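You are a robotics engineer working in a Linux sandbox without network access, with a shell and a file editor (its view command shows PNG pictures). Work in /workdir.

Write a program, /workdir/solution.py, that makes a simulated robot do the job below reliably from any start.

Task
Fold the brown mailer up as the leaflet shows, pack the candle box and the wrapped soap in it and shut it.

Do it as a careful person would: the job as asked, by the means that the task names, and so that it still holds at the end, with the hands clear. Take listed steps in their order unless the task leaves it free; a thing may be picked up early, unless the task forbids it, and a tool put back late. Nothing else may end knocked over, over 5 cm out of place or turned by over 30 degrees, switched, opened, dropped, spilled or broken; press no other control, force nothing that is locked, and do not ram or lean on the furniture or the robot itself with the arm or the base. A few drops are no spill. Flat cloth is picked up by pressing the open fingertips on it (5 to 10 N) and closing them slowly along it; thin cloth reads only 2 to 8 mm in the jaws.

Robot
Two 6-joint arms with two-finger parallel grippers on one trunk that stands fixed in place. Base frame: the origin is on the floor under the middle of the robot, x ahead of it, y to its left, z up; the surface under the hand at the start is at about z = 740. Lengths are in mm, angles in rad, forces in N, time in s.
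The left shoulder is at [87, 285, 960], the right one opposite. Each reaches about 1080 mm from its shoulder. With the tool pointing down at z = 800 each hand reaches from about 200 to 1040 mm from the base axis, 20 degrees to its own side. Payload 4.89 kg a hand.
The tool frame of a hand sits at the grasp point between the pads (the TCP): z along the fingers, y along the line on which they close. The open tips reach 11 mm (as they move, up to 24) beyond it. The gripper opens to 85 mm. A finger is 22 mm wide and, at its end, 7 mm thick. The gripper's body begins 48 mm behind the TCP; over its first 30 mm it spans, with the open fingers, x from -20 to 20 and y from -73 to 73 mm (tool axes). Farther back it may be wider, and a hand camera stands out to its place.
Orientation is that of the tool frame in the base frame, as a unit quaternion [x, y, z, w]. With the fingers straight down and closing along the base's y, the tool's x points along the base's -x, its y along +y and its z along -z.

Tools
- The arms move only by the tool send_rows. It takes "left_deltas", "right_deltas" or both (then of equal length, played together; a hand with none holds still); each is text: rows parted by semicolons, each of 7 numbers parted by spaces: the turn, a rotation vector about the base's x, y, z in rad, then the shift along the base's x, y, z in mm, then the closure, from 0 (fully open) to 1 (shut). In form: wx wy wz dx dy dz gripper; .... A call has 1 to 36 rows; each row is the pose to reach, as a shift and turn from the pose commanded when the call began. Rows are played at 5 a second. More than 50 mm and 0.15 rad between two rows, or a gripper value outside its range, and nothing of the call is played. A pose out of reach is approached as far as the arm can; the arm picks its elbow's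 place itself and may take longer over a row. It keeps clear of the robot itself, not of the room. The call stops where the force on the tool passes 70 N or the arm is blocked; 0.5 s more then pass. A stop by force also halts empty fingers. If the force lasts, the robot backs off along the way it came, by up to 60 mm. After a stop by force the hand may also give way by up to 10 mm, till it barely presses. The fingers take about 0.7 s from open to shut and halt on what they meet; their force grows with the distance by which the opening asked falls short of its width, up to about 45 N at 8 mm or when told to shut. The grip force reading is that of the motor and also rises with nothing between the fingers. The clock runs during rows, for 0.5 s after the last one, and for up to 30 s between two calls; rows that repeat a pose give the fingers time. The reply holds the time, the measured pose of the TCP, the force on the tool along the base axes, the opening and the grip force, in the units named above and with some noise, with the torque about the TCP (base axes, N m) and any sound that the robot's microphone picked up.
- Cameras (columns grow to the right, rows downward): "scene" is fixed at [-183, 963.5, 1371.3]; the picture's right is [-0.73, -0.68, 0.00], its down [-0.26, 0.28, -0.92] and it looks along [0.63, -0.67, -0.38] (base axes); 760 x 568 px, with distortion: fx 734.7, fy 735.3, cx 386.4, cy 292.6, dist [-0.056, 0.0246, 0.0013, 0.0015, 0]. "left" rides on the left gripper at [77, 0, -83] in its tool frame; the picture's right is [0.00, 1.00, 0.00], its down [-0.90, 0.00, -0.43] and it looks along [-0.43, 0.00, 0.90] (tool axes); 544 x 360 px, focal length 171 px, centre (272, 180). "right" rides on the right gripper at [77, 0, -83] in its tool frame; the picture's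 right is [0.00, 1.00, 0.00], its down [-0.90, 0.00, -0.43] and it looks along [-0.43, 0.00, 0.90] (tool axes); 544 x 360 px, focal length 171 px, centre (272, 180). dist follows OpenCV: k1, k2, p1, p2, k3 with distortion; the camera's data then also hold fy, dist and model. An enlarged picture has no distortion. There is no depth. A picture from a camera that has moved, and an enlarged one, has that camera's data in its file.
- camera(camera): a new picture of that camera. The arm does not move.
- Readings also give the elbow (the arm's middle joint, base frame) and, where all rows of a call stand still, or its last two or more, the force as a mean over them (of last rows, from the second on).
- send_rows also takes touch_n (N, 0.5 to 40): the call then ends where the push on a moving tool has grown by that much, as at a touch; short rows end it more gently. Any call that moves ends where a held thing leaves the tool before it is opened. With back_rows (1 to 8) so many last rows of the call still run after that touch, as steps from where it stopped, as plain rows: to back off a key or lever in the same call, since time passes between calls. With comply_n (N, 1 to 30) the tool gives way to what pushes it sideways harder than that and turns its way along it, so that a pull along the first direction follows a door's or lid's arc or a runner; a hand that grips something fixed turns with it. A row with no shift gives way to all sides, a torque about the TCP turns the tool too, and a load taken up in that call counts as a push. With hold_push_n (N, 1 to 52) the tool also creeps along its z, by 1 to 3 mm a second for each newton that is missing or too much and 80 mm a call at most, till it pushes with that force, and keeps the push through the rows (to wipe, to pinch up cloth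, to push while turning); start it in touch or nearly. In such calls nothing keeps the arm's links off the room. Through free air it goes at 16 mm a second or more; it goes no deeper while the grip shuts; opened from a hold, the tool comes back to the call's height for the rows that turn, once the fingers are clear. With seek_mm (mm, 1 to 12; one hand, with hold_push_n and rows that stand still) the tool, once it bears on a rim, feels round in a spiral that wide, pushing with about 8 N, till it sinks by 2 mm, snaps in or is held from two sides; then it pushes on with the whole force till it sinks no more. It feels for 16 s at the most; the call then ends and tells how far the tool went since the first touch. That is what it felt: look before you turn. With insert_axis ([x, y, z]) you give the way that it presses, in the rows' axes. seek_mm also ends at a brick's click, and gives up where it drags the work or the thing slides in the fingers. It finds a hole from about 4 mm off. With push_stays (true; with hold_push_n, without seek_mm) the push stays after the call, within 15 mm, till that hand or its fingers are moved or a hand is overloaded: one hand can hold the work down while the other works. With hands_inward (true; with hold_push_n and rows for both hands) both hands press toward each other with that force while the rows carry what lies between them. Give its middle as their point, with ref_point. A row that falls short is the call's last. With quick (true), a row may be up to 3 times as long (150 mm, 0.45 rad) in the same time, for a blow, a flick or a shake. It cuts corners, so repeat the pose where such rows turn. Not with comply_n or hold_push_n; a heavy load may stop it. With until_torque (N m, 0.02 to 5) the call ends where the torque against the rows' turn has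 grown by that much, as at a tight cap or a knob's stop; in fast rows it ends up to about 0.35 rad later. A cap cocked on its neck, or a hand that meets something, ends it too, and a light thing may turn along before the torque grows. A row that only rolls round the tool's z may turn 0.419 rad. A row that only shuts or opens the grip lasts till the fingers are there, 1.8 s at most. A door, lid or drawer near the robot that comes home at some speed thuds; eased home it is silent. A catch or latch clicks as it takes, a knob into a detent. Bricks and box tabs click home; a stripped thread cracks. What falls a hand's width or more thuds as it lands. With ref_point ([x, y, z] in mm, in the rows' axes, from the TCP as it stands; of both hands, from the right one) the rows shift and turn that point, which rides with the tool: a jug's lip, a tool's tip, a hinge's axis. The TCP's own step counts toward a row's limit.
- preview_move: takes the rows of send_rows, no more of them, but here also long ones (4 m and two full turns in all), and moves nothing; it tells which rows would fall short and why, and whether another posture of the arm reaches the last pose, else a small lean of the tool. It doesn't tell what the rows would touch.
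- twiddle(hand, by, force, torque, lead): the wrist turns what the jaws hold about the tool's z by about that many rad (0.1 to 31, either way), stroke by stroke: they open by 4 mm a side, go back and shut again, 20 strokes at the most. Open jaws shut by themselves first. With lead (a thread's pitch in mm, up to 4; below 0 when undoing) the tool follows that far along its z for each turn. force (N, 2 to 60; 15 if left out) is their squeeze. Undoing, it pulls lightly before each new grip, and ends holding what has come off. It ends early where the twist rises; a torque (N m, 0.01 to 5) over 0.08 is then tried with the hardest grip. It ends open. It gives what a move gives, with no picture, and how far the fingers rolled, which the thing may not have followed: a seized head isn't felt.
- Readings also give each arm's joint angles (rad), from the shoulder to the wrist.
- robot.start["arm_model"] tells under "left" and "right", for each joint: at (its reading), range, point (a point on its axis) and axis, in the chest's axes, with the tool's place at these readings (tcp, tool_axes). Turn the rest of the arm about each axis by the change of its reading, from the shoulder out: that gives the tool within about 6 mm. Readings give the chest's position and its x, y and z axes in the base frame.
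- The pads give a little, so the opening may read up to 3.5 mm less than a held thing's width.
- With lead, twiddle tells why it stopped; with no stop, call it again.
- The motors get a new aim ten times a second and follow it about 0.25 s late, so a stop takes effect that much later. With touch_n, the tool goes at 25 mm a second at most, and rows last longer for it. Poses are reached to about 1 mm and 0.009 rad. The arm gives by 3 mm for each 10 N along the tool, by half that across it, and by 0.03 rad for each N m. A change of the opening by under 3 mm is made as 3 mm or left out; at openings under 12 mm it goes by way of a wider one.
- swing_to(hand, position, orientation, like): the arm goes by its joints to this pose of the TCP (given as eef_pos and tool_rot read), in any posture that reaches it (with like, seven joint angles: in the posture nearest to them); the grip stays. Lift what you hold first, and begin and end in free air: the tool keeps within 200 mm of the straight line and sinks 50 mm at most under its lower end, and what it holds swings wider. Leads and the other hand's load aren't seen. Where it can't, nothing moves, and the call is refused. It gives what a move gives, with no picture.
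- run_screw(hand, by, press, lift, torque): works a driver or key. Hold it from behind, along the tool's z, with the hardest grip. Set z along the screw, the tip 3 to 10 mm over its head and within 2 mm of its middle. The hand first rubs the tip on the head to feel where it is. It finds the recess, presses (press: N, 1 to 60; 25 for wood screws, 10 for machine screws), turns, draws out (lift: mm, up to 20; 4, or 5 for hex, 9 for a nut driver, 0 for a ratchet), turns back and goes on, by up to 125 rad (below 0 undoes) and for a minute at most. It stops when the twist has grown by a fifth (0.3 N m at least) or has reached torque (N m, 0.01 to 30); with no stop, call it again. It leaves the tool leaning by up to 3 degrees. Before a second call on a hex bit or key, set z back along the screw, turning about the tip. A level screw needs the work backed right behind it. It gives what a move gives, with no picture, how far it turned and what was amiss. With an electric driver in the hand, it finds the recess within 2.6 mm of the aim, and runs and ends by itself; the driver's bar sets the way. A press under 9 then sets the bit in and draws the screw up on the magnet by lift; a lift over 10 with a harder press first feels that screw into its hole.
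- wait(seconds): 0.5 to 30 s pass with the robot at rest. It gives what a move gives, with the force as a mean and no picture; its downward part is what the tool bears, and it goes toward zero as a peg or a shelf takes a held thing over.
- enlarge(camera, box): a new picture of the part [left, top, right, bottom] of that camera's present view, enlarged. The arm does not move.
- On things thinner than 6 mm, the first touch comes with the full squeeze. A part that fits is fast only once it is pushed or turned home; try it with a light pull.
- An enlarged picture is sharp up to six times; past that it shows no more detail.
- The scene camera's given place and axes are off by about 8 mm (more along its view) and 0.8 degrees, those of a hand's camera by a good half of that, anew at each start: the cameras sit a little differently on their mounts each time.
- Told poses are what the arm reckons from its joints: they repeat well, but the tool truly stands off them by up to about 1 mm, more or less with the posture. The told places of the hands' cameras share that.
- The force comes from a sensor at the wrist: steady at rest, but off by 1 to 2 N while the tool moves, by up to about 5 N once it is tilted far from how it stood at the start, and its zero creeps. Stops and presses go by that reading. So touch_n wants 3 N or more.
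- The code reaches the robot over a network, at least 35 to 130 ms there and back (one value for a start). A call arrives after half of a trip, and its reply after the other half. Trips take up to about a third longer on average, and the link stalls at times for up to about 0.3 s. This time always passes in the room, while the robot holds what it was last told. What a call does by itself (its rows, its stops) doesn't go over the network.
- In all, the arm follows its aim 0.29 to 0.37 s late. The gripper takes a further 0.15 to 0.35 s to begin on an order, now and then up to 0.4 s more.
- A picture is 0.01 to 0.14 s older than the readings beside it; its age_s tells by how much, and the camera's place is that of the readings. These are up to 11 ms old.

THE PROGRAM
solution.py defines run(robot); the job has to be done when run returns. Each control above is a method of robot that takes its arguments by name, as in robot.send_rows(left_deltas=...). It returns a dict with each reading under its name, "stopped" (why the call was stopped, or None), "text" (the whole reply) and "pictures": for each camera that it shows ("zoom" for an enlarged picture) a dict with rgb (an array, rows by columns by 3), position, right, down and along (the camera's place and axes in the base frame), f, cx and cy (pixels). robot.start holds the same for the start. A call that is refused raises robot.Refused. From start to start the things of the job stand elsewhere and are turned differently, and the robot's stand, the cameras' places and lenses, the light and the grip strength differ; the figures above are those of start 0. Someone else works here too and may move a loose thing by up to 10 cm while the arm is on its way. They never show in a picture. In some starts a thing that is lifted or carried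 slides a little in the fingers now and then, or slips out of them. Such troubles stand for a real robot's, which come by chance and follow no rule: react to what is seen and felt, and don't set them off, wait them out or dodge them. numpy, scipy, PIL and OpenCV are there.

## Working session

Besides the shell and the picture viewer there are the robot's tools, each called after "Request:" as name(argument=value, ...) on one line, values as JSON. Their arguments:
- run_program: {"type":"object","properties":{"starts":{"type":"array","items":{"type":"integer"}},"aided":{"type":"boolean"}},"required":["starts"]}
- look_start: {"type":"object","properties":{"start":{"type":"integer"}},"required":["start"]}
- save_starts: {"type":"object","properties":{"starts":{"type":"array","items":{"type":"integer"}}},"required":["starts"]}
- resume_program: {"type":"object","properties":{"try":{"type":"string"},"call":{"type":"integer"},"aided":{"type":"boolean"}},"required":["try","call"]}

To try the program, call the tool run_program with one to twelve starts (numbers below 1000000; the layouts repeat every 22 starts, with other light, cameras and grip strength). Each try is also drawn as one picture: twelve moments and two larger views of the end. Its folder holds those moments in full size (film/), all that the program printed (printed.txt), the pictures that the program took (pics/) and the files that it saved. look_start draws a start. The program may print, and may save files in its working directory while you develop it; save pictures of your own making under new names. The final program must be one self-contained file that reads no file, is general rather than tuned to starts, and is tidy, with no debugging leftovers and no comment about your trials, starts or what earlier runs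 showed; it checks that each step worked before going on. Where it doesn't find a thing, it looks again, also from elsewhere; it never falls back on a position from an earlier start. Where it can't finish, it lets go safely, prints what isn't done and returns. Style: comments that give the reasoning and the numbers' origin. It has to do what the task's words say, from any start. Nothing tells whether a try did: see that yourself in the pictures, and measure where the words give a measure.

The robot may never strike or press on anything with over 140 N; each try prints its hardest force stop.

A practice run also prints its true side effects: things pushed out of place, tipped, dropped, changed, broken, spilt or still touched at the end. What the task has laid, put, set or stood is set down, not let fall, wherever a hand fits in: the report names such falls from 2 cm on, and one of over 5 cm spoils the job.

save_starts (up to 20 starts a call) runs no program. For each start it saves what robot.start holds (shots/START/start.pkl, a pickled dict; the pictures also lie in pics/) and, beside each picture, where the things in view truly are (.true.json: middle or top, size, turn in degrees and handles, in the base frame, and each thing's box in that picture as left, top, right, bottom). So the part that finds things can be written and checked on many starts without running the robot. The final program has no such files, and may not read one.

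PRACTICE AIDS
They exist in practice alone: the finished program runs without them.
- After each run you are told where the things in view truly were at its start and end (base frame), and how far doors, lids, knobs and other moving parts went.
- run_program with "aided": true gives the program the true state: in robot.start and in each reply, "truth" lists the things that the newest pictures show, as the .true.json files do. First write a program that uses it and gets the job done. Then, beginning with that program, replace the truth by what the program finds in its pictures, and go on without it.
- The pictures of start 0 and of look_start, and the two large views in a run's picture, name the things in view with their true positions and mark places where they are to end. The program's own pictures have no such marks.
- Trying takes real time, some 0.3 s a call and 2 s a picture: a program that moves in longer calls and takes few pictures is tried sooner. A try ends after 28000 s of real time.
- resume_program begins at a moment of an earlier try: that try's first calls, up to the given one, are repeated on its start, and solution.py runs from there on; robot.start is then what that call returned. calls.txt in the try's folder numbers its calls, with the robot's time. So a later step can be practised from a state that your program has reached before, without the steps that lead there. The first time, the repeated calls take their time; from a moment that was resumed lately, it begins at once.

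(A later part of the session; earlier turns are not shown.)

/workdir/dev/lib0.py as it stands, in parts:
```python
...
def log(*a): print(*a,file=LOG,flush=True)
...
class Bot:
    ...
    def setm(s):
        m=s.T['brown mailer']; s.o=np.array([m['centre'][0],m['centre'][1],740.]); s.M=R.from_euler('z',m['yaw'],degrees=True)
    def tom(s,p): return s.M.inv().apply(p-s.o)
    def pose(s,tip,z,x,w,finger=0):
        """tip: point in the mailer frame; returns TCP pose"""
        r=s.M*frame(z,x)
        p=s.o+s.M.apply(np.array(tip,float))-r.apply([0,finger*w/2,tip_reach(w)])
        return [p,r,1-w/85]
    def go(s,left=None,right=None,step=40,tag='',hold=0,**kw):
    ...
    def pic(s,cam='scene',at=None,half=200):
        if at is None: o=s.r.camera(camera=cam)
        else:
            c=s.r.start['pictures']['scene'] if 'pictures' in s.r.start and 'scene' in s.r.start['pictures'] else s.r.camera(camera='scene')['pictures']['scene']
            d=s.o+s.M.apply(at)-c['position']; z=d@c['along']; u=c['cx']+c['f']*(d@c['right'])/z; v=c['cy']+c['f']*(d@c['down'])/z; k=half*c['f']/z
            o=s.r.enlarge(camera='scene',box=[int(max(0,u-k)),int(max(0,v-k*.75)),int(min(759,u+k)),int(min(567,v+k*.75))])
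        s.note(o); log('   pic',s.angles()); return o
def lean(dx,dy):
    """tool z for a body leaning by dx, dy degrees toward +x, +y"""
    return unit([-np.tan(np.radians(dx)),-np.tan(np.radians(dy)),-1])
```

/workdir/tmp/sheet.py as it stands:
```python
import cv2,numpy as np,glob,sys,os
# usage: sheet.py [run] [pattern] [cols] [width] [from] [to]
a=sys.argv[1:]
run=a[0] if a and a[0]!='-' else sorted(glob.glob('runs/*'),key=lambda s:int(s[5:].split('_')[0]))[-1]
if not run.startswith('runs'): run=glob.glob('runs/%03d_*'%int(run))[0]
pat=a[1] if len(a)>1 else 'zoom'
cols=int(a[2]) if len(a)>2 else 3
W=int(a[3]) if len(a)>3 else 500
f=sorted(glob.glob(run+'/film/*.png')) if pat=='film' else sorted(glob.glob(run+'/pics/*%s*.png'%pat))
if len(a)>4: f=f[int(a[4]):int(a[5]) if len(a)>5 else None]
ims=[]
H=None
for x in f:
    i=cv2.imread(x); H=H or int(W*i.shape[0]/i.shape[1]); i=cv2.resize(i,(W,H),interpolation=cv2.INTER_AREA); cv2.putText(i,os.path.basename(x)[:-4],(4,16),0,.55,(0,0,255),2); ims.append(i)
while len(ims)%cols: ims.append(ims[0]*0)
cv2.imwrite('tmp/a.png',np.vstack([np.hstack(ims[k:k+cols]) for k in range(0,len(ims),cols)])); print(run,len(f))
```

```bash
cd /workdir; d=$(ls -d runs/* | tail -1); cat $d/log.txt | sed -E 's/ t=[0-9.]+ r \[[^]]*\]//'
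```

```text
start        t=0.0 l [-168.5 -113.4  279.1] F[0. 0. 0.] w85 | r [222.1 -73.8 281.1] F[0. 0. 0.] w85  M[634 -88 741] -100 t0 
over         t=2.1 l [-20.   -0.1 110.8] F[-1.   0.2  0.8] w85 | r [250.3 -99.7 224.2] F[-0.   0.2  0.8] w0  M[634 -88 741] -100 t0 
low          t=3.4 l [-20.1   0.1  20.9] F[-0.3 -0.1  0.3] w85 | r [250.1 -99.6 224.2] F[-0.1  0.4  0.5] w0  M[634 -88 741] -100 t0 
touch L      t=5.2 l [-20.1   0.2  13.5] F[-0.4  0.5  1.3] w85 | r [250.1 -99.7 224.2] F[-0.2  0.3  0.5] w0 STOP M[634 -88 741] -100 t0 
press        t=6.5 l [-20.1   0.2  13.4] F[-0.3  0.5  3.5] w85 | r [250.  -99.7 224.2] F[-0.1  0.2  0.5] w0  M[634 -88 741] -100 t0 
drag         t=9.8 l [-20.1  -0.3  13. ] F[1.9 1.7 5.9] w86 | r [317.  -22.6 224.2] F[-0.2  0.5  0.5] w0  M[580 -52 742] -96 t0 
up           t=10.7 l [-20.   -0.3  40.6] F[0.  0.2 0.3] w85 | r [317.  -22.6 224.2] F[0.4 0.3 0.4] w0  M[580 -52 742] -96 t0 
             t=14.0 l [-60.5   0.4  39.6] F[-1.3 -0.7 -2. ] w85 | r [  55.1 -214.2  169.4] F[ 0.3  0.9 -0.2] w0  M[580 -52 742] -96 t0 
             t=15.7 l [-60.5   0.4  23.6] F[-1.9 -0.6 -1.2] w85 | r [  54.9 -184.1    9.5] F[-0.1  0.7  0.2] w0  M[580 -52 742] -96 t0 
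touch L      t=17.3 l [-60.6   0.4  17.6] F[-1.2 -0.  -0.5] w85 | r [  54.9 -184.1    9.5] F[0.1 0.6 0.4] w0 STOP M[580 -52 741] -96 t0 
press        t=18.6 l [-60.6   0.5  17.1] F[-0.8 -4.4 17.1] w86 | r [  55.  -184.4    9.6] F[-0.   0.3  0.2] w0  M[580 -52 741] -96 t0 
under        F[ 0.2 -0.2 -0.4] w0  M[580 -52 741] -96 t0 
arc 0        F[  1.4 -47.   -1. ] w0  M[584 -51 741] -95 t0 
arc 10       F[ -2.2 -41.1 -20.3] w0  M[584 -51 741] -95 t0 
 back 0      F[  1.6 -47.   -1.6] w0  M[584 -51 741] -95 t0 
under        F[0.  0.5 0.1] w0  M[584 -51 741] -95 t0 
arc 0        F[ -0.8 -45.8  -0.8] w0  M[584 -51 741] -95 t0 
arc 10       F[ -3.4 -41.7 -18.7] w0  M[584 -51 741] -95 t0 
arc 20       F[ -0.7 -41.8 -23.9] w0  M[584 -51 741] -95 t0 
arc 30       F[-0.2  0.8 -0.4] w0  M[593 -49 741] -92 t0 FW=1
 back 20     F[-0.   1.1 -0.4] w0  M[593 -49 741] -92 t0 FW=1
 back 10     F[1.2 0.  3.8] w0  M[593 -49 741] -92 t0 
 back 0      F[ 3.4 -4.  22.7] w0  M[593 -49 741] -92 t0 
arc 20       F[ 0.2  0.7 -0.5] w0  M[593 -49 741] -92 t0 
arc 30       F[ 0.3  1.  -0.8] w0  M[593 -49 741] -92 t0 
arc 40       F[ 0.   0.7 -0.4] w0  M[593 -49 741] -92 t0 
arc 50       F[-0.2  0.4 -0.6] w0  M[593 -49 741] -92 t0 
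arc 60       F[ 0.1  0.1 -1.1] w0  M[593 -49 741] -92 t0 
 back 50     F[-0.1  0.8  0.2] w0  M[593 -49 741] -92 t0 
 back 40     F[-0.4  0.9 -0.2] w0  M[593 -49 741] -92 t0 
 back 30     F[-0.2  1.   0. ] w0  M[593 -49 741] -92 t0 
 back 20     F[ 0.   0.6 -0.3] w0  M[593 -49 741] -92 t0 
 back 10     F[0.5 1.1 3.7] w0  M[593 -49 741] -92 t0 
 back 0      F[ 3.1 -3.6 23. ] w0  M[593 -49 741] -92 t0 
   pic M[593 -49 741] -92 t0 
arc 50       F[ 0.1  0.6 -0.9] w0  M[593 -49 741] -92 t0 
arc 60       F[ 0.   0.8 -0.6] w0  M[593 -49 741] -92 t0 
arc 70       F[-0.   0.4 -0.3] w0  M[593 -49 741] -92 t0 
arc 80       F[-0.2  0.5 -0.6] w0  M[593 -49 741] -92 t0 
arc 90       F[ 0.   0.5 -0.6] w0  M[593 -49 741] -92 t0 
 back 80     F[-0.   1.  -0.2] w0  M[593 -49 741] -92 t0 
 back 70     F[0.1 1.1 0. ] w0  M[593 -49 741] -92 t0 
 back 60     F[ 0.1  1.  -0.1] w0  M[593 -49 741] -92 t0 
 back 50     F[0.1 1.  0. ] w0  M[593 -49 741] -92 t0 
 back 40     F[-0.   1.1  0.2] w0  M[593 -49 741] -92 t0 
 back 30     F[-0.2  1.   0. ] w0  M[593 -49 741] -92 t0 
arc 70       F[-0.1  0.5 -0.4] w0  M[593 -49 741] -92 t0 
arc 80       F[ 0.1  0.  -0.4] w0  M[593 -49 741] -92 t0 
arc 90       F[ 0.2  0.4 -0.2] w0  M[593 -49 741] -92 t0 
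arc 100      F[-0.1  0.2 -0.5] w0  M[593 -49 741] -92 t0 
arc 110      F[-0.2  0.5 -0.1] w0  M[593 -49 741] -92 t0 
 back 100    F[0.2 0.8 0. ] w0  M[593 -49 741] -92 t0 
 back 90     F[ 0.2  0.8 -0.3] w0  M[593 -49 741] -92 t0 
 back 80     F[ 0.1  0.6 -0.5] w0  M[593 -49 741] -92 t0 
 back 70     F[-0.3  1.2  0. ] w0  M[593 -49 741] -92 t0 
 back 60     F[0.1 0.7 0. ] w0  M[593 -49 741] -92 t0 
 back 50     F[0.2 1.2 0.1] w0  M[593 -49 741] -92 t0 
arc 90       F[-0.3  0.5 -0.8] w0  M[593 -49 741] -92 t0 
arc 100      F[-0.1  0.2 -0.4] w0  M[593 -49 741] -92 t0 
arc 110      F[-0.3  0.2  0. ] w0  M[593 -49 741] -92 t0 
arc 120      F[-0.   0.3 -0.3] w0  M[593 -49 741] -92 t0 
arc 130      F[-0.2  0.3 -0.3] w0  M[593 -49 741] -92 t0 
 back 120    F[-0.1  0.9 -0.4] w0  M[593 -49 741] -92 t0 
 back 110    F[0.5 1.4 0.1] w0  M[593 -49 741] -92 t0 
 back 100    F[-0.3  1.4 -0.1] w0  M[593 -49 741] -92 t0 
 back 90     F[-0.2  1.1  0. ] w0  M[593 -49 741] -92 t0 
 back 80     F[0.1 0.8 0.1] w0  M[593 -49 741] -92 t0 
 back 70     F[ 0.4  0.7 -0.2] w0  M[593 -49 741] -92 t0 
   pic M[593 -49 741] -92 t0 
arc 110      F[ 0.3  0.  -0.3] w0  M[593 -49 741] -92 t0 
arc 120      F[-0.1 -0.  -0.3] w0  M[593 -49 741] -92 t0 
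arc 130      F[0.4 0.3 0.3] w0  M[593 -49 741] -92 t0 
arc 140      F[-0.   0.2  0.1] w0  M[593 -49 741] -92 t0 
arc 150      F[-0.1  0.4 -0.3] w0  M[593 -49 741] -92 t0 
 back 140    F[ 0.4  0.8 -0.4] w0  M[593 -49 741] -92 t0 
 back 130    F[ 0.1  0.7 -0.6] w0  M[593 -49 741] -92 t0 
 back 120    F[-0.   1.1 -0.4] w0  M[593 -49 741] -92 t0 
 back 110    F[ 0.1  0.8 -0.8] w0  M[593 -49 741] -92 t0 
 back 100    F[-0.1  0.8 -0.5] w0  M[593 -49 741] -92 t0 
 back 90     F[-0.1  1.2 -0.4] w0  M[593 -49 741] -92 t0 
wait         F[-0.2  1.1 -0.4] w0  M[593 -49 741] -92 t0 
wait         F[-0.2  1.1 -0.4] w0  M[593 -49 741] -92 t0 
wait         F[ 0.1  1.3 -0.2] w0  M[593 -49 741] -92 t0 
```

```bash
cd /workdir; cat > dev/e7.py <<'E'
def run(robot):
    b=Bot(robot); b.setm()
    H=lambda z: b.pose([-25,-5,z],lean(-35,0),[-1,0,0],85)
    P=lambda y,z,a=3: b.pose([30,y,z],lean(0,-a),[1,0,0],85,1)
    b.go(left=[H(100)],right=[P(-130,100)],tag='over')
    b.go(left=[H(16)],right=[P(-130,8)],tag='low')
    b.go(right=[P(-130,-5)],step=1.5,touch_n=4,tag='touch R')
    z0=b.tom(b.cmd['right'][0])[2]-b.tom(P(-130,0)[0])[2]; log('z0',z0)
    b.go(left=[H(-5)],step=2,touch_n=4,tag='touch L')
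    c=b.cmd['left']; b.go(left=[[c[0]+[0,0,-13],c[1],c[2]]],hold=2,tag='press')
    b.hands=('right',)
    for y in (-121,-119,-117,-115):
        o=b.go(right=[P(y,z0-1)],hold=2,tag='in %.0f'%y)
        if b.M.inv().apply(o['right_ft_force'])[1]<-9: break
    r=-y-61.5
    A=lambda a: P(-61.5-r*np.cos(np.radians(a)),z0+r*np.sin(np.radians(a)))
    for a in ((3,6,9,12),(16,20,25,30),(35,40,45)):
        b.go(right=[A(x) for x in a],step=5,hold=2,tag='arc %d'%a[-1])
    b.pic(at=[25,-100,20],half=100)
    b.go(right=[P(-135,60)],hold=2,tag='off')
    P=lambda y,z: b.pose([55,y,z],lean(0,-35),[1,0,0],0,0)
    b.go(right=[P(-150,60),P(-150,9),P(-135,7)],hold=2,tag='down')
    b.pic(at=[25,-100,20],half=100)
    if b.T['front wall']['now']<8: return
    def A(a,r=45,off=8):
        t=np.radians(a); return P(-61.5-r*np.cos(t)-off*np.sin(t),1.5+r*np.sin(t)-off*np.cos(t))
    for top in (60,90,110,130):
        b.go(right=[A(a) for a in range(max(30,top-60),top+1,10)],step=8,hold=2,tag='arc %d'%top)
        b.go(right=[A(top-10)],step=8,hold=2,tag=' back 10')
        b.go(right=[A(a) for a in range(top-20,max(19,top-61),-10)],step=8,hold=2,tag=' back')
    b.go(right=[b.cmd['right']],hold=30,tag='wait')
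    b.pic(at=[0,-60,20],half=150)
E
cat dev/lib0.py dev/e7.py > solution.py
```

```text
(no output)
```

Request:
run_program(starts=[2], aided=true)

```text
start 2: the program ran to its end; ended at 24 s after 15 calls; force stops 0; side effects: farm mailer is still touched; picture: runs/011_start2/film.png
truly, at the start (base frame, mm): brown mailer middle [634.0, -88.0, 741.0], turned -100.0 degrees; candle box middle [610.0, 306.0, 749.0], turned 125.0 degrees; brown mailer inside top [638.0, -89.0, 743.0], turned -100.0 degrees; wrapped soap middle [623.0, -494.0, 750.0], turned 11.0 degrees; brown mailer left front ear middle [567.0, 59.0, 741.0], turned to -0.0 degrees (shut 90.0, open 0.0); brown mailer right inner wall middle [597.0, -294.0, 741.0], turned to 0.0 degrees (shut 90.0, open 0.0); brown mailer right wall top middle [603.0, -260.0, 741.0], turned to 0.0 degrees (shut 90.0, open 0.0); brown mailer right front ear middle [520.0, -202.0, 741.0], turned to -0.0 degrees (shut 90.0, open 0.0); brown mailer right outer wall middle [609.0, -226.0, 741.0], turned to 0.0 degrees (shut 90.0, open 0.0); brown mailer left wall top middle [665.0, 84.0, 741.0], turned to 0.0 degrees (shut 90.0, open 0.0); brown mailer left outer wall middle [658.0, 50.0, 741.0], turned to 0.0 degrees (shut 90.0, open 0.0); brown mailer left inner wall middle [671.0, 118.0, 741.0], turned to 0.0 degrees (shut 90.0, open 0.0); brown mailer front wall middle [542.0, -72.0, 741.0], turned to 0.0 degrees (shut 90.0, open 0.0); brown mailer right back ear middle [701.0, -234.0, 741.0], turned to 0.0 degrees (shut 90.0, open 0.0); brown mailer left back ear middle [747.0, 26.0, 741.0], turned to 0.0 degrees (shut 90.0, open 0.0); brown mailer back wall middle [726.0, -104.0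, 741.0], turned to -0.0 degrees (shut 90.0, open 0.0)
truly, at the end (base frame, mm): brown mailer middle [638.0, -88.0, 741.0], turned -99.0 degrees; candle box middle [610.0, 306.0, 749.0], turned 125.0 degrees; brown mailer inside top [642.0, -88.0, 743.0], turned -99.0 degrees; wrapped soap middle [623.0, -494.0, 750.0], turned 11.0 degrees; brown mailer front wall middle [546.0, -73.0, 742.0], turned to 0.2 degrees (shut 90.0, open 0.0); brown mailer right front ear middle [526.0, -204.0, 742.0], turned to 0.0 degrees (shut 90.0, open 0.0); brown mailer back wall middle [730.0, -102.0, 742.0], turned to 0.0 degrees (shut 90.0, open 0.0); brown mailer left outer wall middle [660.0, 51.0, 742.0], turned to 0.1 degrees (shut 90.0, open 0.0); brown mailer left front ear middle [568.0, 58.0, 742.0], turned to 0.0 degrees (shut 90.0, open 0.0); brown mailer left back ear middle [749.0, 29.0, 742.0], turned to 0.0 degrees (shut 90.0, open 0.0); brown mailer left wall top middle [666.0, 85.0, 742.0], turned to -0.0 degrees (shut 90.0, open 0.0); brown mailer right outer wall middle [616.0, -226.0, 742.0], turned to 0.1 degrees (shut 90.0, open 0.0); brown mailer left inner wall middle [671.0, 119.0, 742.0], turned to -0.0 degrees (shut 90.0, open 0.0); brown mailer right back ear middle [707.0, -233.0, 742.0], turned to 0.0 degrees (shut 90.0, open 0.0); brown mailer lid middle [820.0, -117.0, 742.0], turned to -0.0 degrees (shut 90.0, open 0.0); brown mailer right wall top middle [610.0, -260.0, 742.0], turned to -0.0 degrees (shut 90.0, open 0.0)
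truly, parts that move: brown mailer left front ear turns from 90 (shut) to 0 (open) degrees: -0 at the start, -0 to -0 on the way, 0 at the end; brown mailer right inner wall turns from 90 (shut) to 0 (open) degrees: 0 at the start, 0 to 0 on the way, 0 at the end; brown mailer right wall top turns from 90 (shut) to 0 (open) degrees: 0 at the start, 0 to 0 on the way, -0 at the end; brown mailer right front ear turns from 90 (shut) to 0 (open) degrees: -0 at the start, -0 to -0 on the way, 0 at the end; brown mailer right outer wall turns from 90 (shut) to 0 (open) degrees: 0 at the start, 0 to 0.1 on the way, 0.1 at the end; brown mailer left wall top turns from 90 (shut) to 0 (open) degrees: 0 at the start, 0 to 0 on the way, -0 at the end; brown mailer left outer wall turns from 90 (shut) to 0 (open) degrees: 0 at the start, 0 to 0.1 on the way, 0.1 at the end; brown mailer left inner wall turns from 90 (shut) to 0 (open) degrees: 0 at the start, 0 to 0 on the way, -0 at the end
```

```bash
cd /workdir; d=$(ls -d runs/* | tail -1); cat $d/log.txt; python3 tmp/sheet.py - zoom 3 500
```

```text
over         t=3.5 l [-30.9  -5.2 108.7] F[-2.4 -1.  -1.6] w85 | r [ 29.7 -88.3 113.3] F[0.6 0.2 0.5] w85  M[634 -88 741] -100 t0 
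low          t=4.8 l [-31.4  -4.6  25.6] F[-2.3 -0.8 -1.1] w85 | r [ 30.3 -88.2  20.6] F[0.3 0.2 0.5] w85  M[634 -88 741] -100 t0 
touch R      t=6.9 l [-31.   -4.9  25.3] F[-2.6 -0.8 -1.5] w85 | r [ 29.5 -87.8  13.3] F[0.6 0.3 1.2] w85 STOP M[634 -88 741] -100 t0 
z0 0.07661418770555883
touch L      t=8.9 l [-31.   -4.8  17.8] F[-2.2 -0.3 -1.3] w85 | r [ 29.5 -87.9  13.3] F[0.3 0.1 1.1] w85 STOP M[634 -88 741] -100 t0 
press        t=10.2 l [-30.9  -4.5  17.1] F[-1.3 -8.  27. ] w86 | r [ 29.5 -88.2  13.9] F[ 0.3 -0.   0.5] w85  M[634 -88 741] -100 t0 
in -121      t=11.4 r [ 29.6 -81.4  13.1] F[-0.9 -5.1  2.3] w85  M[634 -88 741] -100 t0 
in -119      t=12.7 r [ 30.  -80.3  13.1] F[-0.4 -8.1  3.6] w86  M[635 -88 741] -100 t0 
in -117      t=14.0 r [ 30.2 -78.9  12.7] F[-0.2 -9.7  2.5] w86  M[636 -88 741] -99 t0 
arc 12       t=15.9 r [ 30.1 -77.4  23.6] F[ 1.4 -7.7 -2.4] w86  M[637 -88 741] -99 t0 FW=9
arc 30       t=17.8 r [ 30.  -68.3  41.6] F[ 0.1  0.  -0.1] w85  M[638 -88 741] -99 t0 
arc 45       t=19.5 r [ 30.2 -59.1  53.4] F[ 0.  -0.2 -0.9] w85  M[638 -88 741] -99 t0 
   pic M[638 -88 741] -99 t0 
off          t=21.0 r [ 30.2 -93.2  73.7] F[ 0.2  0.6 -0.2] w85  M[638 -88 741] -99 t0 
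down         t=23.5 r [  54.9 -149.    26.9] F[ 0.   0.  -0.2] w0  M[638 -88 741] -99 t0 
   pic M[638 -88 741] -99 t0 
runs/011_start2 2
```

```bash
cd /workdir; cat > dev/e8.py <<'E'
def run(robot):
    b=Bot(robot); b.setm()
    H=lambda z: b.pose([0,30,z],lean(0,0),[0,-1,0],85)
    b.go(left=[H(100)],right=[b.pose([250,-100,200],lean(0,0),[0,-1,0],0)],tag='over')
    b.hands=('left',)
    for it in range(3):
        b.go(left=[H(10)],tag='low')
        b.go(left=[H(-5)],step=2,touch_n=4,tag='touch L')
        z0=b.tom(b.cmd['left'][0])[2]-b.tom(H(0)[0])[2]
        b.go(left=[H(z0-5)],hold=2,tag='press')
        b.o=np.array([515,0,740.]); b.M=R.from_euler('z',-90,degrees=True)
        b.go(left=[H(z0-5)],step=15,hold=2,tag='drag')
        b.go(left=[H(30)],tag='up'); b.setm()
        if b.o[0]<525: break
    else: return
    H=lambda z: b.pose([-55,0,z],lean(-30,0),[-1,0,0],85)
    P=lambda y,z: b.pose([55,y,z],lean(0,-35),[1,0,0],0,0)
    b.go(left=[H(30)],right=[P(-200,150)]); b.go(left=[H(14)],right=[P(-170,-10)])
    b.go(left=[H(-5)],step=2,touch_n=4,tag='touch L')
    c=b.cmd['left']; b.go(left=[[c[0]+[0,0,-8],c[1],c[2]]],hold=2,tag='press')
    b.hands=('right',)
    def A(a,r=45,off=8):
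        t=np.radians(a); return P(-61.5-r*np.cos(t)-off*np.sin(t),1.5+r*np.sin(t)-off*np.cos(t))
    b.go(right=[P(-130,-10)],hold=2,tag='under')
    for a in (0,10,20): b.go(right=[A(a)],step=8,hold=2,tag='arc %d'%a)
    if b.T['front wall']['now']<8: return
    b.go(right=[A(0),P(-135,-10)],hold=2,tag='under')
    b.go(right=[A(0)],hold=2,tag='arc 0')
    last=0
    for top in (40,60,90,110,130,150):
        b.go(right=[A(a) for a in range(last,top+1,10)],step=8,hold=2,tag='arc %d'%top)
        b.go(right=[A(top-10)],step=8,hold=2,tag=' back 10')
        b.go(right=[A(top-20)],step=8,hold=2,tag=' back 20')
        last=max(0,top-60)
        b.go(right=[A(a) for a in range(top-30,last-1,-10)],step=8,hold=2,tag=' back')
    b.go(right=[b.cmd['right']],hold=30,tag='wait')
    b.pic(at=[0,-60,20],half=150)
E
cat dev/lib0.py dev/e8.py > solution.py
```

```text
(no output)
```

Request:
run_program(starts=[2], aided=true)

```text
start 2: the program ran to its end; ended at 31 s after 19 calls; force stops 0; side effects: farm mailer is still touched; picture: runs/012_start2/film.png
truly, at the start (base frame, mm): brown mailer middle [634.0, -88.0, 741.0], turned -100.0 degrees; candle box middle [610.0, 306.0, 749.0], turned 125.0 degrees; brown mailer inside top [638.0, -89.0, 743.0], turned -100.0 degrees; wrapped soap middle [623.0, -494.0, 750.0], turned 11.0 degrees; brown mailer left front ear middle [567.0, 59.0, 741.0], turned to -0.0 degrees (shut 90.0, open 0.0); brown mailer right inner wall middle [597.0, -294.0, 741.0], turned to 0.0 degrees (shut 90.0, open 0.0); brown mailer right wall top middle [603.0, -260.0, 741.0], turned to 0.0 degrees (shut 90.0, open 0.0); brown mailer right front ear middle [520.0, -202.0, 741.0], turned to -0.0 degrees (shut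 90.0, open 0.0); brown mailer right outer wall middle [609.0, -226.0, 741.0], turned to 0.0 degrees (shut 90.0, open 0.0); brown mailer left wall top middle [665.0, 84.0, 741.0], turned to 0.0 degrees (shut 90.0, open 0.0); brown mailer left outer wall middle [658.0, 50.0, 741.0], turned to 0.0 degrees (shut 90.0, open 0.0); brown mailer left inner wall middle [671.0, 118.0, 741.0], turned to 0.0 degrees (shut 90.0, open 0.0); brown mailer front wall middle [542.0, -72.0, 741.0], turned to 0.0 degrees (shut 90.0, open 0.0); brown mailer right back ear middle [701.0, -234.0, 741.0], turned to 0.0 degrees (shut 90.0, open 0.0); brown mailer left back ear middle [747.0, 26.0, 741.0], turned to 0.0 degrees (shut 90.0, open 0.0); brown mailer back wall middle [726.0, -104.0, 741.0], turned to -0.0 degrees (shut 90.0, open 0.0)
truly, at the end (base frame, mm): brown mailer middle [538.0, -2.0, 741.0], turned -93.0 degrees; candle box middle [610.0, 306.0, 749.0], turned 125.0 degrees; brown mailer inside top [542.0, -2.0, 743.0], turned -93.0 degrees; wrapped soap middle [623.0, -494.0, 750.0], turned 11.0 degrees; brown mailer front wall middle [445.0, 3.0, 741.0], turned to -0.0 degrees (shut 90.0, open 0.0); brown mailer left outer wall middle [546.0, 138.0, 742.0], turned to 0.0 degrees (shut 90.0, open 0.0); brown mailer right front ear middle [439.0, -129.0, 742.0], turned to 0.1 degrees (shut 90.0, open 0.0); brown mailer left front ear middle [454.0, 135.0, 742.0], turned to 0.0 degrees (shut 90.0, open 0.0); brown mailer left wall top middle [548.0, 173.0, 742.0], turned to -0.0 degrees (shut 90.0, open 0.0); brown mailer back wall middle [631.0, -7.0, 742.0], turned to 0.0 degrees (shut 90.0, open 0.0); brown mailer left back ear middle [637.0, 125.0, 742.0], turned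 to 0.1 degrees (shut 90.0, open 0.0); brown mailer left inner wall middle [549.0, 207.0, 742.0], turned to -0.0 degrees (shut 90.0, open 0.0); brown mailer right outer wall middle [531.0, -142.0, 742.0], turned to 0.1 degrees (shut 90.0, open 0.0); brown mailer right wall top middle [529.0, -176.0, 742.0], turned to 0.0 degrees (shut 90.0, open 0.0); brown mailer lid middle [722.0, -12.0, 742.0], turned to -0.0 degrees (shut 90.0, open 0.0); brown mailer left lid wing middle [730.0, 108.0, 742.0], turned to 0.0 degrees (shut 90.0, open 0.0)
truly, parts that move: brown mailer left front ear turns from 90 (shut) to 0 (open) degrees: -0 at the start, -0 to -0 on the way, 0 at the end; brown mailer right inner wall turns from 90 (shut) to 0 (open) degrees: 0 at the start, 0 to 0 on the way, 0 at the end; brown mailer right wall top turns from 90 (shut) to 0 (open) degrees: 0 at the start, 0 to 0 on the way, 0 at the end; brown mailer right front ear turns from 90 (shut) to 0 (open) degrees: -0 at the start, -0 to 0.1 on the way, 0.1 at the end; brown mailer right outer wall turns from 90 (shut) to 0 (open) degrees: 0 at the start, 0 to 0.1 on the way, 0.1 at the end; brown mailer left wall top turns from 90 (shut) to 0 (open) degrees: 0 at the start, 0 to 0 on the way, -0 at the end; brown mailer left outer wall turns from 90 (shut) to 0 (open) degrees: 0 at the start, 0 to 0 on the way, 0 at the end; brown mailer left inner wall turns from 90 (shut) to 0 (open) degrees: 0 at the start, 0 to 0 on the way, -0 at the end
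```

```bash
cd /workdir; d=$(ls -d runs/* | tail -1); cat $d/log.txt; python3 tmp/sheet.py - zoom 3 500
```

```text
over         t=2.1 l [  0.2  30.1 110. ] F[-0.5  0.4  0.4] w85 | r [ 250.3 -100.1  224.4] F[-0.1  0.4  0.2] w0  M[634 -88 741] -100 t0 
low          t=3.4 l [ 0.4 30.2 21. ] F[-0.1  0.1  0.5] w85  M[634 -88 741] -100 t0 
touch L      t=5.3 l [ 0.8 30.5 13.5] F[-0.6  0.2  1.2] w85 STOP M[634 -88 741] -100 t0 
press        t=6.6 l [ 0.2 30.6 13. ] F[0.8 1.6 9.1] w86  M[634 -88 741] -100 t0 
drag         t=9.9 l [ 0.3 31.6 12.5] F[ 2.5  2.7 10.2] w86  M[537 -20 741] -99 t0 
   >> ['stopped in row 1 (left hand): the held thing left the tool; the commanded pose is now the measured one']
up           t=10.7 l [-1.  30.  40.5] F[-0.1  0.1 -0.2] w85 STOP M[537 -20 741] -99 t0 
low          t=11.8 l [ 0.4 30.2 21. ] F[-0.1 -0.1  0.3] w85  M[537 -20 741] -99 t0 
touch L      t=13.7 l [-0.1 29.9 13.6] F[0.2 0.1 0.9] w85 STOP M[537 -20 741] -99 t0 
press        t=15.0 l [ 0.  30.  13.3] F[-1.1 -2.6 11.1] w86  M[537 -20 741] -99 t0 
drag         t=16.7 l [ 1.8 31.5 12.7] F[3.2 1.9 9.7] w86  M[523  -5 741] -97 t0 
up           t=17.6 l [-0.3 29.8 40.7] F[-0.4  0.2 -0.3] w85  M[522  -4 741] -97 t0 
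             t=21.0 l [-60.6  -0.4  39.1] F[-1.1 -0.6 -1.7] w85  M[522  -4 741] -97 t0 
             t=22.6 l [-60.7  -0.2  23.2] F[-1.3 -1.4 -0.9] w85  M[522  -4 741] -97 t0 
touch L      t=24.2 l [-60.9  -0.1  17.7] F[-1.3 -0.6  0. ] w85 STOP M[522  -4 741] -97 t0 
press        t=25.5 l [-60.9  -0.   17.2] F[-1.4 -4.4 18.7] w86  M[522  -4 741] -97 t0 
under        t=27.0 r [  55.6 -144.1    9.7] F[ 0.   0.7 -0.3] w0  M[522  -4 741] -97 t0 
arc 0        t=28.7 r [  57.2 -123.7   13.1] F[ 5.2 -9.  -0.2] w0  M[538  -2 741] -93 t0 FW=1
arc 10       t=30.0 r [  55.8 -122.3   21.2] F[ 0.5 -2.2 -1.6] w0  M[538  -2 741] -93 t0 FW=3
arc 20       t=31.3 r [  55.6 -120.1   29.8] F[-0.4  0.6 -0.4] w0  M[538  -2 741] -93 t0 Traceback (most recent call last):
  File "/workdir/tmp/sheet.py", line 16, in <module>
    cv2.imwrite('tmp/a.png',np.vstack([np.hstack(ims[k:k+cols]) for k in range(0,len(ims),cols)])); print(run,len(f))
                            ~~~~~~~~~^^^^^^^^^^^^^^^^^^^^^^^^^^^^^^^^^^^^^^^^^^^^^^^^^^^^^^^^^^^^
    return _nx.concatenate(arrs, 0, dtype=dtype, casting=casting)
           ~~~~~~~~~~~~~~~^^^^^^^^^^^^^^^^^^^^^^^^^^^^^^^^^^^^^^^
ValueError: need at least one array to concatenate
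```

```bash
cd /workdir; cat > dev/e9.py <<'E'
def run(robot):
    b=Bot(robot); b.setm()
    P=lambda y,z,a=60: b.pose([55,y,z],lean(0,-a),[1,0,0],0,0)
    b.go(right=[P(-170,-35)]); b.go(right=[P(-106,-35)],tag='under')
    c=b.cmd['left']; b.go(left=[[c[0]+[0,0,-8],c[1],c[2]]],hold=2,tag='press')
    b.hands=('right',)
    def A(a,r=45,off=8):
        t=np.radians(a); return P(-61.5-r*np.cos(t)-off*np.sin(t),1.5+r*np.sin(t)-off*np.cos(t),60 if a<100 else 45)
    for z in (-25,-20,-15,-10): b.go(right=[P(-106,z)],step=8,hold=2,tag='z %d'%z)
    for a in (0,10,20): b.go(right=[A(a)],step=8,hold=2,tag='arc %d'%a)
    if b.T['front wall']['now']<8: return
    b.go(right=[A(0),P(-106,-30)],hold=2,tag='under')
    b.go(right=[A(0)],hold=2,tag='arc 0')
    last=0
    for top in (40,60,90,110,130,150):
        b.go(right=[A(a) for a in range(last,top+1,10)],step=8,hold=2,tag='arc %d'%top)
        b.go(right=[A(top-10)],step=8,hold=2,tag=' back 10')
        b.go(right=[A(top-20)],step=8,hold=2,tag=' back 20')
        last=max(0,top-60)
        b.go(right=[A(a) for a in range(top-30,last-1,-10)],step=8,hold=2,tag=' back')
    b.go(right=[b.cmd['right']],hold=30,tag='wait')
    b.pic(at=[0,-60,20],half=150)
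E
cat dev/lib0.py dev/e9.py > solution.py; cat runs/012_start2/calls.txt | tail -7
```

```text
13 22.6 s send_rows
14 24.2 s send_rows
15 25.5 s send_rows
16 27.0 s send_rows
17 28.7 s send_rows
18 30.0 s send_rows
19 31.3 s send_rows
```

Request:
resume_program(try="012_start2", call=14, aided=true)

```text
start 2: the program ran to its end; ended at 37 s after 10 calls; force stops 0; side effects: farm mailer is still touched; picture: runs/013_start2/film.png
truly, at the start (base frame, mm): brown mailer middle [634.0, -88.0, 741.0], turned -100.0 degrees; candle box middle [610.0, 306.0, 749.0], turned 125.0 degrees; brown mailer inside top [638.0, -89.0, 743.0], turned -100.0 degrees; wrapped soap middle [623.0, -494.0, 750.0], turned 11.0 degrees; brown mailer left front ear middle [567.0, 59.0, 741.0], turned to -0.0 degrees (shut 90.0, open 0.0); brown mailer right inner wall middle [597.0, -294.0, 741.0], turned to 0.0 degrees (shut 90.0, open 0.0); brown mailer right wall top middle [603.0, -260.0, 741.0], turned to 0.0 degrees (shut 90.0, open 0.0); brown mailer right front ear middle [520.0, -202.0, 741.0], turned to -0.0 degrees (shut 90.0, open 0.0); brown mailer right outer wall middle [609.0, -226.0, 741.0], turned to 0.0 degrees (shut 90.0, open 0.0); brown mailer left wall top middle [665.0, 84.0, 741.0], turned to 0.0 degrees (shut 90.0, open 0.0); brown mailer left outer wall middle [658.0, 50.0, 741.0], turned to 0.0 degrees (shut 90.0, open 0.0); brown mailer left inner wall middle [671.0, 118.0, 741.0], turned to 0.0 degrees (shut 90.0, open 0.0); brown mailer front wall middle [542.0, -72.0, 741.0], turned to 0.0 degrees (shut 90.0, open 0.0); brown mailer right back ear middle [701.0, -234.0, 741.0], turned to 0.0 degrees (shut 90.0, open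 0.0); brown mailer left back ear middle [747.0, 26.0, 741.0], turned to 0.0 degrees (shut 90.0, open 0.0); brown mailer back wall middle [726.0, -104.0, 741.0], turned to -0.0 degrees (shut 90.0, open 0.0)
truly, at the end (base frame, mm): brown mailer middle [522.0, -4.0, 741.0], turned -97.0 degrees; candle box middle [610.0, 306.0, 749.0], turned 125.0 degrees; brown mailer inside top [526.0, -5.0, 743.0], turned -97.0 degrees; wrapped soap middle [623.0, -494.0, 750.0], turned 11.0 degrees; brown mailer left outer wall middle [540.0, 134.0, 742.0], turned to 0.0 degrees (shut 90.0, open 0.0); brown mailer front wall middle [430.0, 7.0, 742.0], turned to 0.1 degrees (shut 90.0, open 0.0); brown mailer back wall middle [615.0, -16.0, 741.0], turned to -0.0 degrees (shut 90.0, open 0.0); brown mailer left wall top middle [545.0, 169.0, 742.0], turned to -0.0 degrees (shut 90.0, open 0.0); brown mailer left front ear middle [448.0, 139.0, 742.0], turned to 0.0 degrees (shut 90.0, open 0.0); brown mailer left back ear middle [630.0, 115.0, 742.0], turned to 0.1 degrees (shut 90.0, open 0.0); brown mailer right front ear middle [414.0, -124.0, 742.0], turned to 0.1 degrees (shut 90.0, open 0.0); brown mailer left inner wall middle [549.0, 203.0, 742.0], turned to -0.0 degrees (shut 90.0, open 0.0); brown mailer lid middle [705.0, -28.0, 741.0], turned to -0.0 degrees (shut 90.0, open 0.0); brown mailer left lid wing middle [722.0, 91.0, 742.0], turned to 0.0 degrees (shut 90.0, open 0.0); brown mailer right outer wall middle [504.0, -143.0, 742.0], turned to 0.0 degrees (shut 90.0, open 0.0); brown mailer right back ear middle [596.0, -148.0, 742.0], turned to 0.1 degrees (shut 90.0, open 0.0)
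truly, parts that move: brown mailer left front ear turns from 90 (shut) to 0 (open) degrees: -0 at the start, -0 to -0 on the way, 0 at the end; brown mailer right inner wall turns from 90 (shut) to 0 (open) degrees: 0 at the start, 0 to 0 on the way, 0 at the end; brown mailer right wall top turns from 90 (shut) to 0 (open) degrees: 0 at the start, 0 to 0 on the way, 0 at the end; brown mailer right front ear turns from 90 (shut) to 0 (open) degrees: -0 at the start, -0 to 0.1 on the way, 0.1 at the end; brown mailer right outer wall turns from 90 (shut) to 0 (open) degrees: 0 at the start, 0 to 0 on the way, 0 at the end; brown mailer left wall top turns from 90 (shut) to 0 (open) degrees: 0 at the start, 0 to 0 on the way, -0 at the end; brown mailer left outer wall turns from 90 (shut) to 0 (open) degrees: 0 at the start, 0 to 0 on the way, 0 at the end; brown mailer left inner wall turns from 90 (shut) to 0 (open) degrees: 0 at the start, 0 to 0 on the way, -0 at the end
```

```bash
cd /workdir; d=$(ls -d runs/* | tail -1); cat $d/log.txt; python3 tmp/sheet.py - zoom 1 700
```

```text
   >> ["right hand out of reach, approached as far as the arm can: row 3 (row 3: the arm would meet the robot's body; short by 8.0 mm and 0.105 rad)"]
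             t=25.5 l [-60.9  -0.2  17.5] F[-1.4 -0.5 -0.5] w85 | r [  55.6 -187.4   -6.5] F[-0.1  0.5  0. ] w0  M[522  -4 741] -97 t0 
   >> ["right hand out of reach, approached as far as the arm can: row 1 (row 1: the arm would meet the robot's body; short by 29.0 mm and 0.0 rad)"]
under        t=26.4 l [-60.8  -0.1  17.5] F[-1.6 -0.8 -0.3] w85 | r [  55.1 -185.7   -6.7] F[-0.1  0.5 -0.1] w0  M[522  -4 742] -97 t0 
press        t=27.7 l [-60.6   0.   16.9] F[-1.  -4.8 18.6] w86 | r [  55.3 -185.9   -6.6] F[ 0.1  0.4 -0.2] w0  M[522  -4 741] -97 t0 
z -25        t=29.2 r [  55.3 -185.3    2.9] F[ 0.4  0.6 -1. ] w0  M[522  -4 741] -97 t0 
z -20        t=30.5 r [  55.5 -185.6    8.3] F[-0.1  0.9 -0.8] w0  M[522  -4 741] -97 t0 
z -15        t=31.8 r [  55.5 -185.2   12.8] F[-0.3  1.1 -0.6] w0  M[522  -4 741] -97 t0 
z -10        t=33.1 r [  55.5 -185.7   18. ] F[-0.1  0.6 -0.3] w0  M[522  -4 741] -97 t0 
arc 0        t=34.4 r [  55.6 -185.9   21.3] F[-0.1  0.7 -0.7] w0  M[522  -4 741] -97 t0 
arc 10       t=35.6 r [  55.7 -186.1   29.6] F[-0.1  0.8 -0.8] w0  M[522  -4 741] -97 t0 
arc 20       t=36.9 r [  56.  -185.8   37.3] F[-0.2  0.7 -0.7] w0  M[522  -4 741] -97 t0 Traceback (most recent call last):
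  File "/workdir/tmp/sheet.py", line 16, in <module>
    cv2.imwrite('tmp/a.png',np.vstack([np.hstack(ims[k:k+cols]) for k in range(0,len(ims),cols)])); print(run,len(f))
                            ~~~~~~~~~^^^^^^^^^^^^^^^^^^^^^^^^^^^^^^^^^^^^^^^^^^^^^^^^^^^^^^^^^^^^
    return _nx.concatenate(arrs, 0, dtype=dtype, casting=casting)
           ~~~~~~~~~~~~~~~^^^^^^^^^^^^^^^^^^^^^^^^^^^^^^^^^^^^^^^
ValueError: need at least one array to concatenate
```

```bash
cd /workdir; cat > dev/e9.py <<'E'
def run(robot):
    b=Bot(robot); b.setm()
    P=lambda y,z,a=35: b.pose([55,y,z],lean(0,-a),[1,0,0],85,1)
    def A(a):
        t=np.radians(a)
        if a<=50: return P(-61.5-62.5*np.cos(t)-1.5*np.sin(t)+12*.574,1.5+62.5*np.sin(t)-1.5*np.cos(t)-12*.819)
        return P(-61.5-50*np.cos(t)-1.5*np.sin(t),1.5+50*np.sin(t)-1.5*np.cos(t),max(10,35-(a-50)/2))
    b.go(right=[P(-150,0),P(-130,-10),P(-118,-9)],tag='under')
    c=b.cmd['left']; b.go(left=[[c[0]+[0,0,-8],c[1],c[2]]],hold=2,tag='press')
    b.hands=('right',)
    for a in (5,10,15,20): b.go(right=[A(a)],step=8,hold=2,tag='arc %d'%a)
    if b.T['front wall']['now']<8: return
    b.go(right=[A(10),A(0)],hold=2,tag='back')
    last=0
    for top in (40,60,90,110,130,150):
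        b.go(right=[A(a) for a in range(last,top+1,10)],step=8,hold=2,tag='arc %d'%top)
        b.go(right=[A(top-10)],step=8,hold=2,tag=' back 10')
        b.go(right=[A(top-20)],step=8,hold=2,tag=' back 20')
        last=max(0,top-60)
        b.go(right=[A(a) for a in range(top-30,last-1,-10)],step=8,hold=2,tag=' back')
    b.go(right=[b.cmd['right']],hold=30,tag='wait')
    b.pic(at=[0,-60,20],half=150)
E
cat dev/lib0.py dev/e9.py > solution.py
```

```text
(no output)
```

Request:
resume_program(try="012_start2", call=14, aided=true)

```text
start 2: the program ran to its end; ended at 99 s after 34 calls; force stops 0; side effects: farm mailer is still touched; picture: runs/014_start2/film.png
truly, at the start (base frame, mm): brown mailer middle [634.0, -88.0, 741.0], turned -100.0 degrees; candle box middle [610.0, 306.0, 749.0], turned 125.0 degrees; brown mailer inside top [638.0, -89.0, 743.0], turned -100.0 degrees; wrapped soap middle [623.0, -494.0, 750.0], turned 11.0 degrees; brown mailer left front ear middle [567.0, 59.0, 741.0], turned to -0.0 degrees (shut 90.0, open 0.0); brown mailer right inner wall middle [597.0, -294.0, 741.0], turned to 0.0 degrees (shut 90.0, open 0.0); brown mailer right wall top middle [603.0, -260.0, 741.0], turned to 0.0 degrees (shut 90.0, open 0.0); brown mailer right front ear middle [520.0, -202.0, 741.0], turned to -0.0 degrees (shut 90.0, open 0.0); brown mailer right outer wall middle [609.0, -226.0, 741.0], turned to 0.0 degrees (shut 90.0, open 0.0); brown mailer left wall top middle [665.0, 84.0, 741.0], turned to 0.0 degrees (shut 90.0, open 0.0); brown mailer left outer wall middle [658.0, 50.0, 741.0], turned to 0.0 degrees (shut 90.0, open 0.0); brown mailer left inner wall middle [671.0, 118.0, 741.0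], turned to 0.0 degrees (shut 90.0, open 0.0); brown mailer front wall middle [542.0, -72.0, 741.0], turned to 0.0 degrees (shut 90.0, open 0.0); brown mailer right back ear middle [701.0, -234.0, 741.0], turned to 0.0 degrees (shut 90.0, open 0.0); brown mailer left back ear middle [747.0, 26.0, 741.0], turned to 0.0 degrees (shut 90.0, open 0.0); brown mailer back wall middle [726.0, -104.0, 741.0], turned to -0.0 degrees (shut 90.0, open 0.0)
truly, at the end (base frame, mm): brown mailer middle [546.0, 5.0, 741.0], turned -85.0 degrees; candle box middle [610.0, 306.0, 749.0], turned 125.0 degrees; brown mailer inside top [550.0, 5.0, 743.0], turned -85.0 degrees; wrapped soap middle [623.0, -494.0, 750.0], turned 11.0 degrees; brown mailer front wall middle [460.0, -3.0, 760.0], turned to 37.1 degrees (shut 90.0, open 0.0); brown mailer left outer wall middle [533.0, 144.0, 742.0], turned to 0.0 degrees (shut 90.0, open 0.0); brown mailer right front ear middle [473.0, -135.0, 760.0], turned to 0.1 degrees (shut 90.0, open 0.0); brown mailer left front ear middle [448.0, 129.0, 760.0], turned to 0.0 degrees (shut 90.0, open 0.0); brown mailer back wall middle [639.0, 14.0, 741.0], turned to 0.0 degrees (shut 90.0, open 0.0); brown mailer left wall top middle [530.0, 179.0, 742.0], turned to -0.0 degrees (shut 90.0, open 0.0); brown mailer right outer wall middle [559.0, -134.0, 741.0], turned to -0.0 degrees (shut 90.0, open 0.0); brown mailer left back ear middle [625.0, 145.0, 742.0], turned to 0.1 degrees (shut 90.0, open 0.0); brown mailer right wall top middle [562.0, -169.0, 741.0], turned to 0.0 degrees (shut 90.0, open 0.0); brown mailer left inner wall middle [526.0, 213.0, 742.0], turned to -0.0 degrees (shut 90.0, open 0.0); brown mailer right inner wall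 middle [565.0, -203.0, 741.0], turned to -0.0 degrees (shut 90.0, open 0.0); brown mailer right back ear middle [650.0, -118.0, 742.0], turned to 0.1 degrees (shut 90.0, open 0.0)
truly, parts that move: brown mailer left front ear turns from 90 (shut) to 0 (open) degrees: -0 at the start, -0 to -0 on the way, 0 at the end; brown mailer right inner wall turns from 90 (shut) to 0 (open) degrees: 0 at the start, 0 to 0 on the way, -0 at the end; brown mailer right wall top turns from 90 (shut) to 0 (open) degrees: 0 at the start, 0 to 0 on the way, 0 at the end; brown mailer right front ear turns from 90 (shut) to 0 (open) degrees: -0 at the start, -0 to 0.1 on the way, 0.1 at the end; brown mailer right outer wall turns from 90 (shut) to 0 (open) degrees: 0 at the start, 0 to 0 on the way, -0 at the end; brown mailer left wall top turns from 90 (shut) to 0 (open) degrees: 0 at the start, 0 to 0 on the way, -0 at the end; brown mailer left outer wall turns from 90 (shut) to 0 (open) degrees: 0 at the start, 0 to 0.1 on the way, 0 at the end; brown mailer left inner wall turns from 90 (shut) to 0 (open) degrees: 0 at the start, 0 to 0 on the way, -0 at the end
```

```bash
cd /workdir; d=$(ls -d runs/* | tail -1); cat $d/log.txt | sed -E 's/ t=[0-9.]+ r \[[^]]*\]//'
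```

```text
under        t=25.7 l [-60.8  -0.1  17.5] F[-1.4 -0.9  0. ] w85 | r [ 55.8 -89.9  24.1] F[-0.1  0.3 -0.3] w85  M[522  -4 741] -97 t0 
press        t=27.0 l [-60.5  -0.1  17. ] F[-0.8 -4.7 18.9] w86 | r [ 55.9 -90.3  24.3] F[ 0.   0.5 -0.2] w85  M[522  -4 741] -97 t0 
arc 5        F[ 1.7 -1.7 -1.6] w85  M[522  -4 741] -97 t0 FW=3
arc 10       F[ 0.9 -1.5 -3.3] w85  M[523  -4 741] -97 t0 FW=8
arc 15       F[ 1.1 -1.2 -4.4] w85  M[523  -4 741] -97 t0 FW=12
arc 20       F[ 1.3 -1.9 -4.6] w85  M[523  -5 741] -97 t0 FW=17
back         F[0.3 0.5 0.1] w85  M[523  -5 741] -97 t0 FW=4
arc 40       F[ 1.5 -3.9 -2.8] w85  M[524  -5 741] -97 t0 FW=36
 back 10     F[ 1.1 -0.1 -1.8] w85  M[524  -5 741] -97 t0 FW=27
 back 20     F[ 0.2  0.8 -0.1] w85  M[524  -5 741] -97 t0 FW=17
 back        F[0.1 0.6 0.7] w85  M[524  -5 741] -97 t0 FW=15
arc 60       F[-0.5 -3.6 -1.4] w85  M[525  -4 741] -96 t0 FW=55
 back 10     F[-1.  -0.1 -2.6] w85  M[525  -4 741] -96 t0 FW=46
 back 20     F[-0.4  0.6 -1.2] w85  M[525  -4 741] -96 t0 FW=36
 back        F[-0.3  0.6  0.3] w85  M[525  -4 741] -96 t0 FW=26
arc 90       F[ 3.7 -6.5 -2.8] w85  M[533  -2 742] -93 t0 FW=71
 back 10     F[ 0.1 -1.  -2. ] w85  M[533  -2 741] -93 t0 FW=65
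 back 20     F[ 0.1 -0.5 -1.7] w85  M[533  -2 741] -93 t0 FW=57
 back        F[ 0.5  0.9 -0.1] w85  M[533  -2 741] -93 t0 FW=35
arc 110      F[ 3.5 -7.8  1.4] w86  M[546   5 741] -85 t0 FW=70
 back 10     F[ 1.9 -1.2 -1. ] w85  M[546   5 741] -85 t0 FW=65
 back 20     F[-0.1 -0.8 -0.7] w85  M[546   5 741] -85 t0 FW=56
 back        F[-0.1  0.8 -0.4] w85  M[546   5 741] -85 t0 FW=37
arc 130      F[-0.2 -0.3  0. ] w85  M[546   5 741] -85 t0 FW=37
 back 10     F[ 0.1  0.1 -0.3] w85  M[546   5 741] -85 t0 FW=37
 back 20     F[ 0.3  0.5 -0.4] w85  M[546   5 741] -85 t0 FW=37
 back        F[ 0.5  0.7 -0.6] w85  M[546   5 741] -85 t0 FW=37
arc 150      F[0.1 0.  0.1] w85  M[546   5 741] -85 t0 FW=37
 back 10     F[ 0.3  0.3 -0.2] w85  M[546   5 741] -85 t0 FW=37
 back 20     F[ 0.3  0.4 -0.2] w85  M[546   5 741] -85 t0 FW=37
 back        F[0.1 0.8 0. ] w85  M[546   5 741] -85 t0 FW=37
wait         F[ 0.   0.8 -0.1] w85  M[546   5 741] -85 t0 FW=37
   pic M[546   5 741] -85 t0 FW=37
```

```bash
cd /workdir; cat > dev/e10.py <<'E'
def run(robot):
    b=Bot(robot); b.setm()
    def G(a,w,off=0,r=30,x=45):
        t=np.radians(a); u=np.array([0,-np.cos(t),np.sin(t)]); n=np.array([0,np.sin(t),np.cos(t)])
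        return b.pose(np.array([x,-61.5,1.5])+r*u+off*n,-u,[1,0,0],w,0)
    P=lambda y,z,a=35: b.pose([55,y,z],lean(0,-a),[1,0,0],85,1)
    def A(a):
        t=np.radians(a)
        return P(-61.5-62.5*np.cos(t)-1.5*np.sin(t)+12*.574,1.5+62.5*np.sin(t)-1.5*np.cos(t)-12*.819)
    b.go(right=[P(-150,0),P(-130,-10),P(-118,-9)],tag='under')
    c=b.cmd['left']; b.go(left=[[c[0]+[0,0,-12],c[1],c[2]]],hold=2,tag='press')
    b.hands=('right',)
    b.go(right=[A(a) for a in (5,10,20,30,40,50)],step=8,tag='50')
    b.go(right=[G(55,85,41,45)]+[G(55,w,w/2-1.5,45-15*(85-w)/85) for w in (70,55,40,25,12)]+[G(55,0)],step=8,hold=4,tag='pinch')
    b.go(left=[b.pose([-200,0,150],lean(-10,0),[-1,0,0],85)],tag='away')
    for top,wait in ((90,0),(90,30),(110,0),(125,0),(140,0)):
        now=b.T['front wall']['now']
        b.go(right=[G(a,0) for a in np.linspace(now,top,8)],step=8,hold=3,tag='to %d'%top); log('   torque',b.M.inv().apply(b.last['right_torque'])*100)
        if wait: b.go(right=[G(top,0)],hold=wait*3,tag='held'); log('   torque',b.M.inv().apply(b.last['right_torque'])*100)
        rest=0.6*top-5
        b.go(right=[G(a,0) for a in np.linspace(top,rest,6)],step=8,tag='  back'); b.setm()
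        b.go(right=[G(rest,40)],hold=6,tag='  open'); b.setm()
        b.go(right=[G(b.T['front wall']['now'],40)]); b.go(right=[G(b.T['front wall']['now'],0)],hold=5,tag='  shut')
        if top==125: b.pic(at=[0,-60,20],half=150)
E
cat dev/lib0.py dev/e10.py > solution.py
```

```text
(no output)
```

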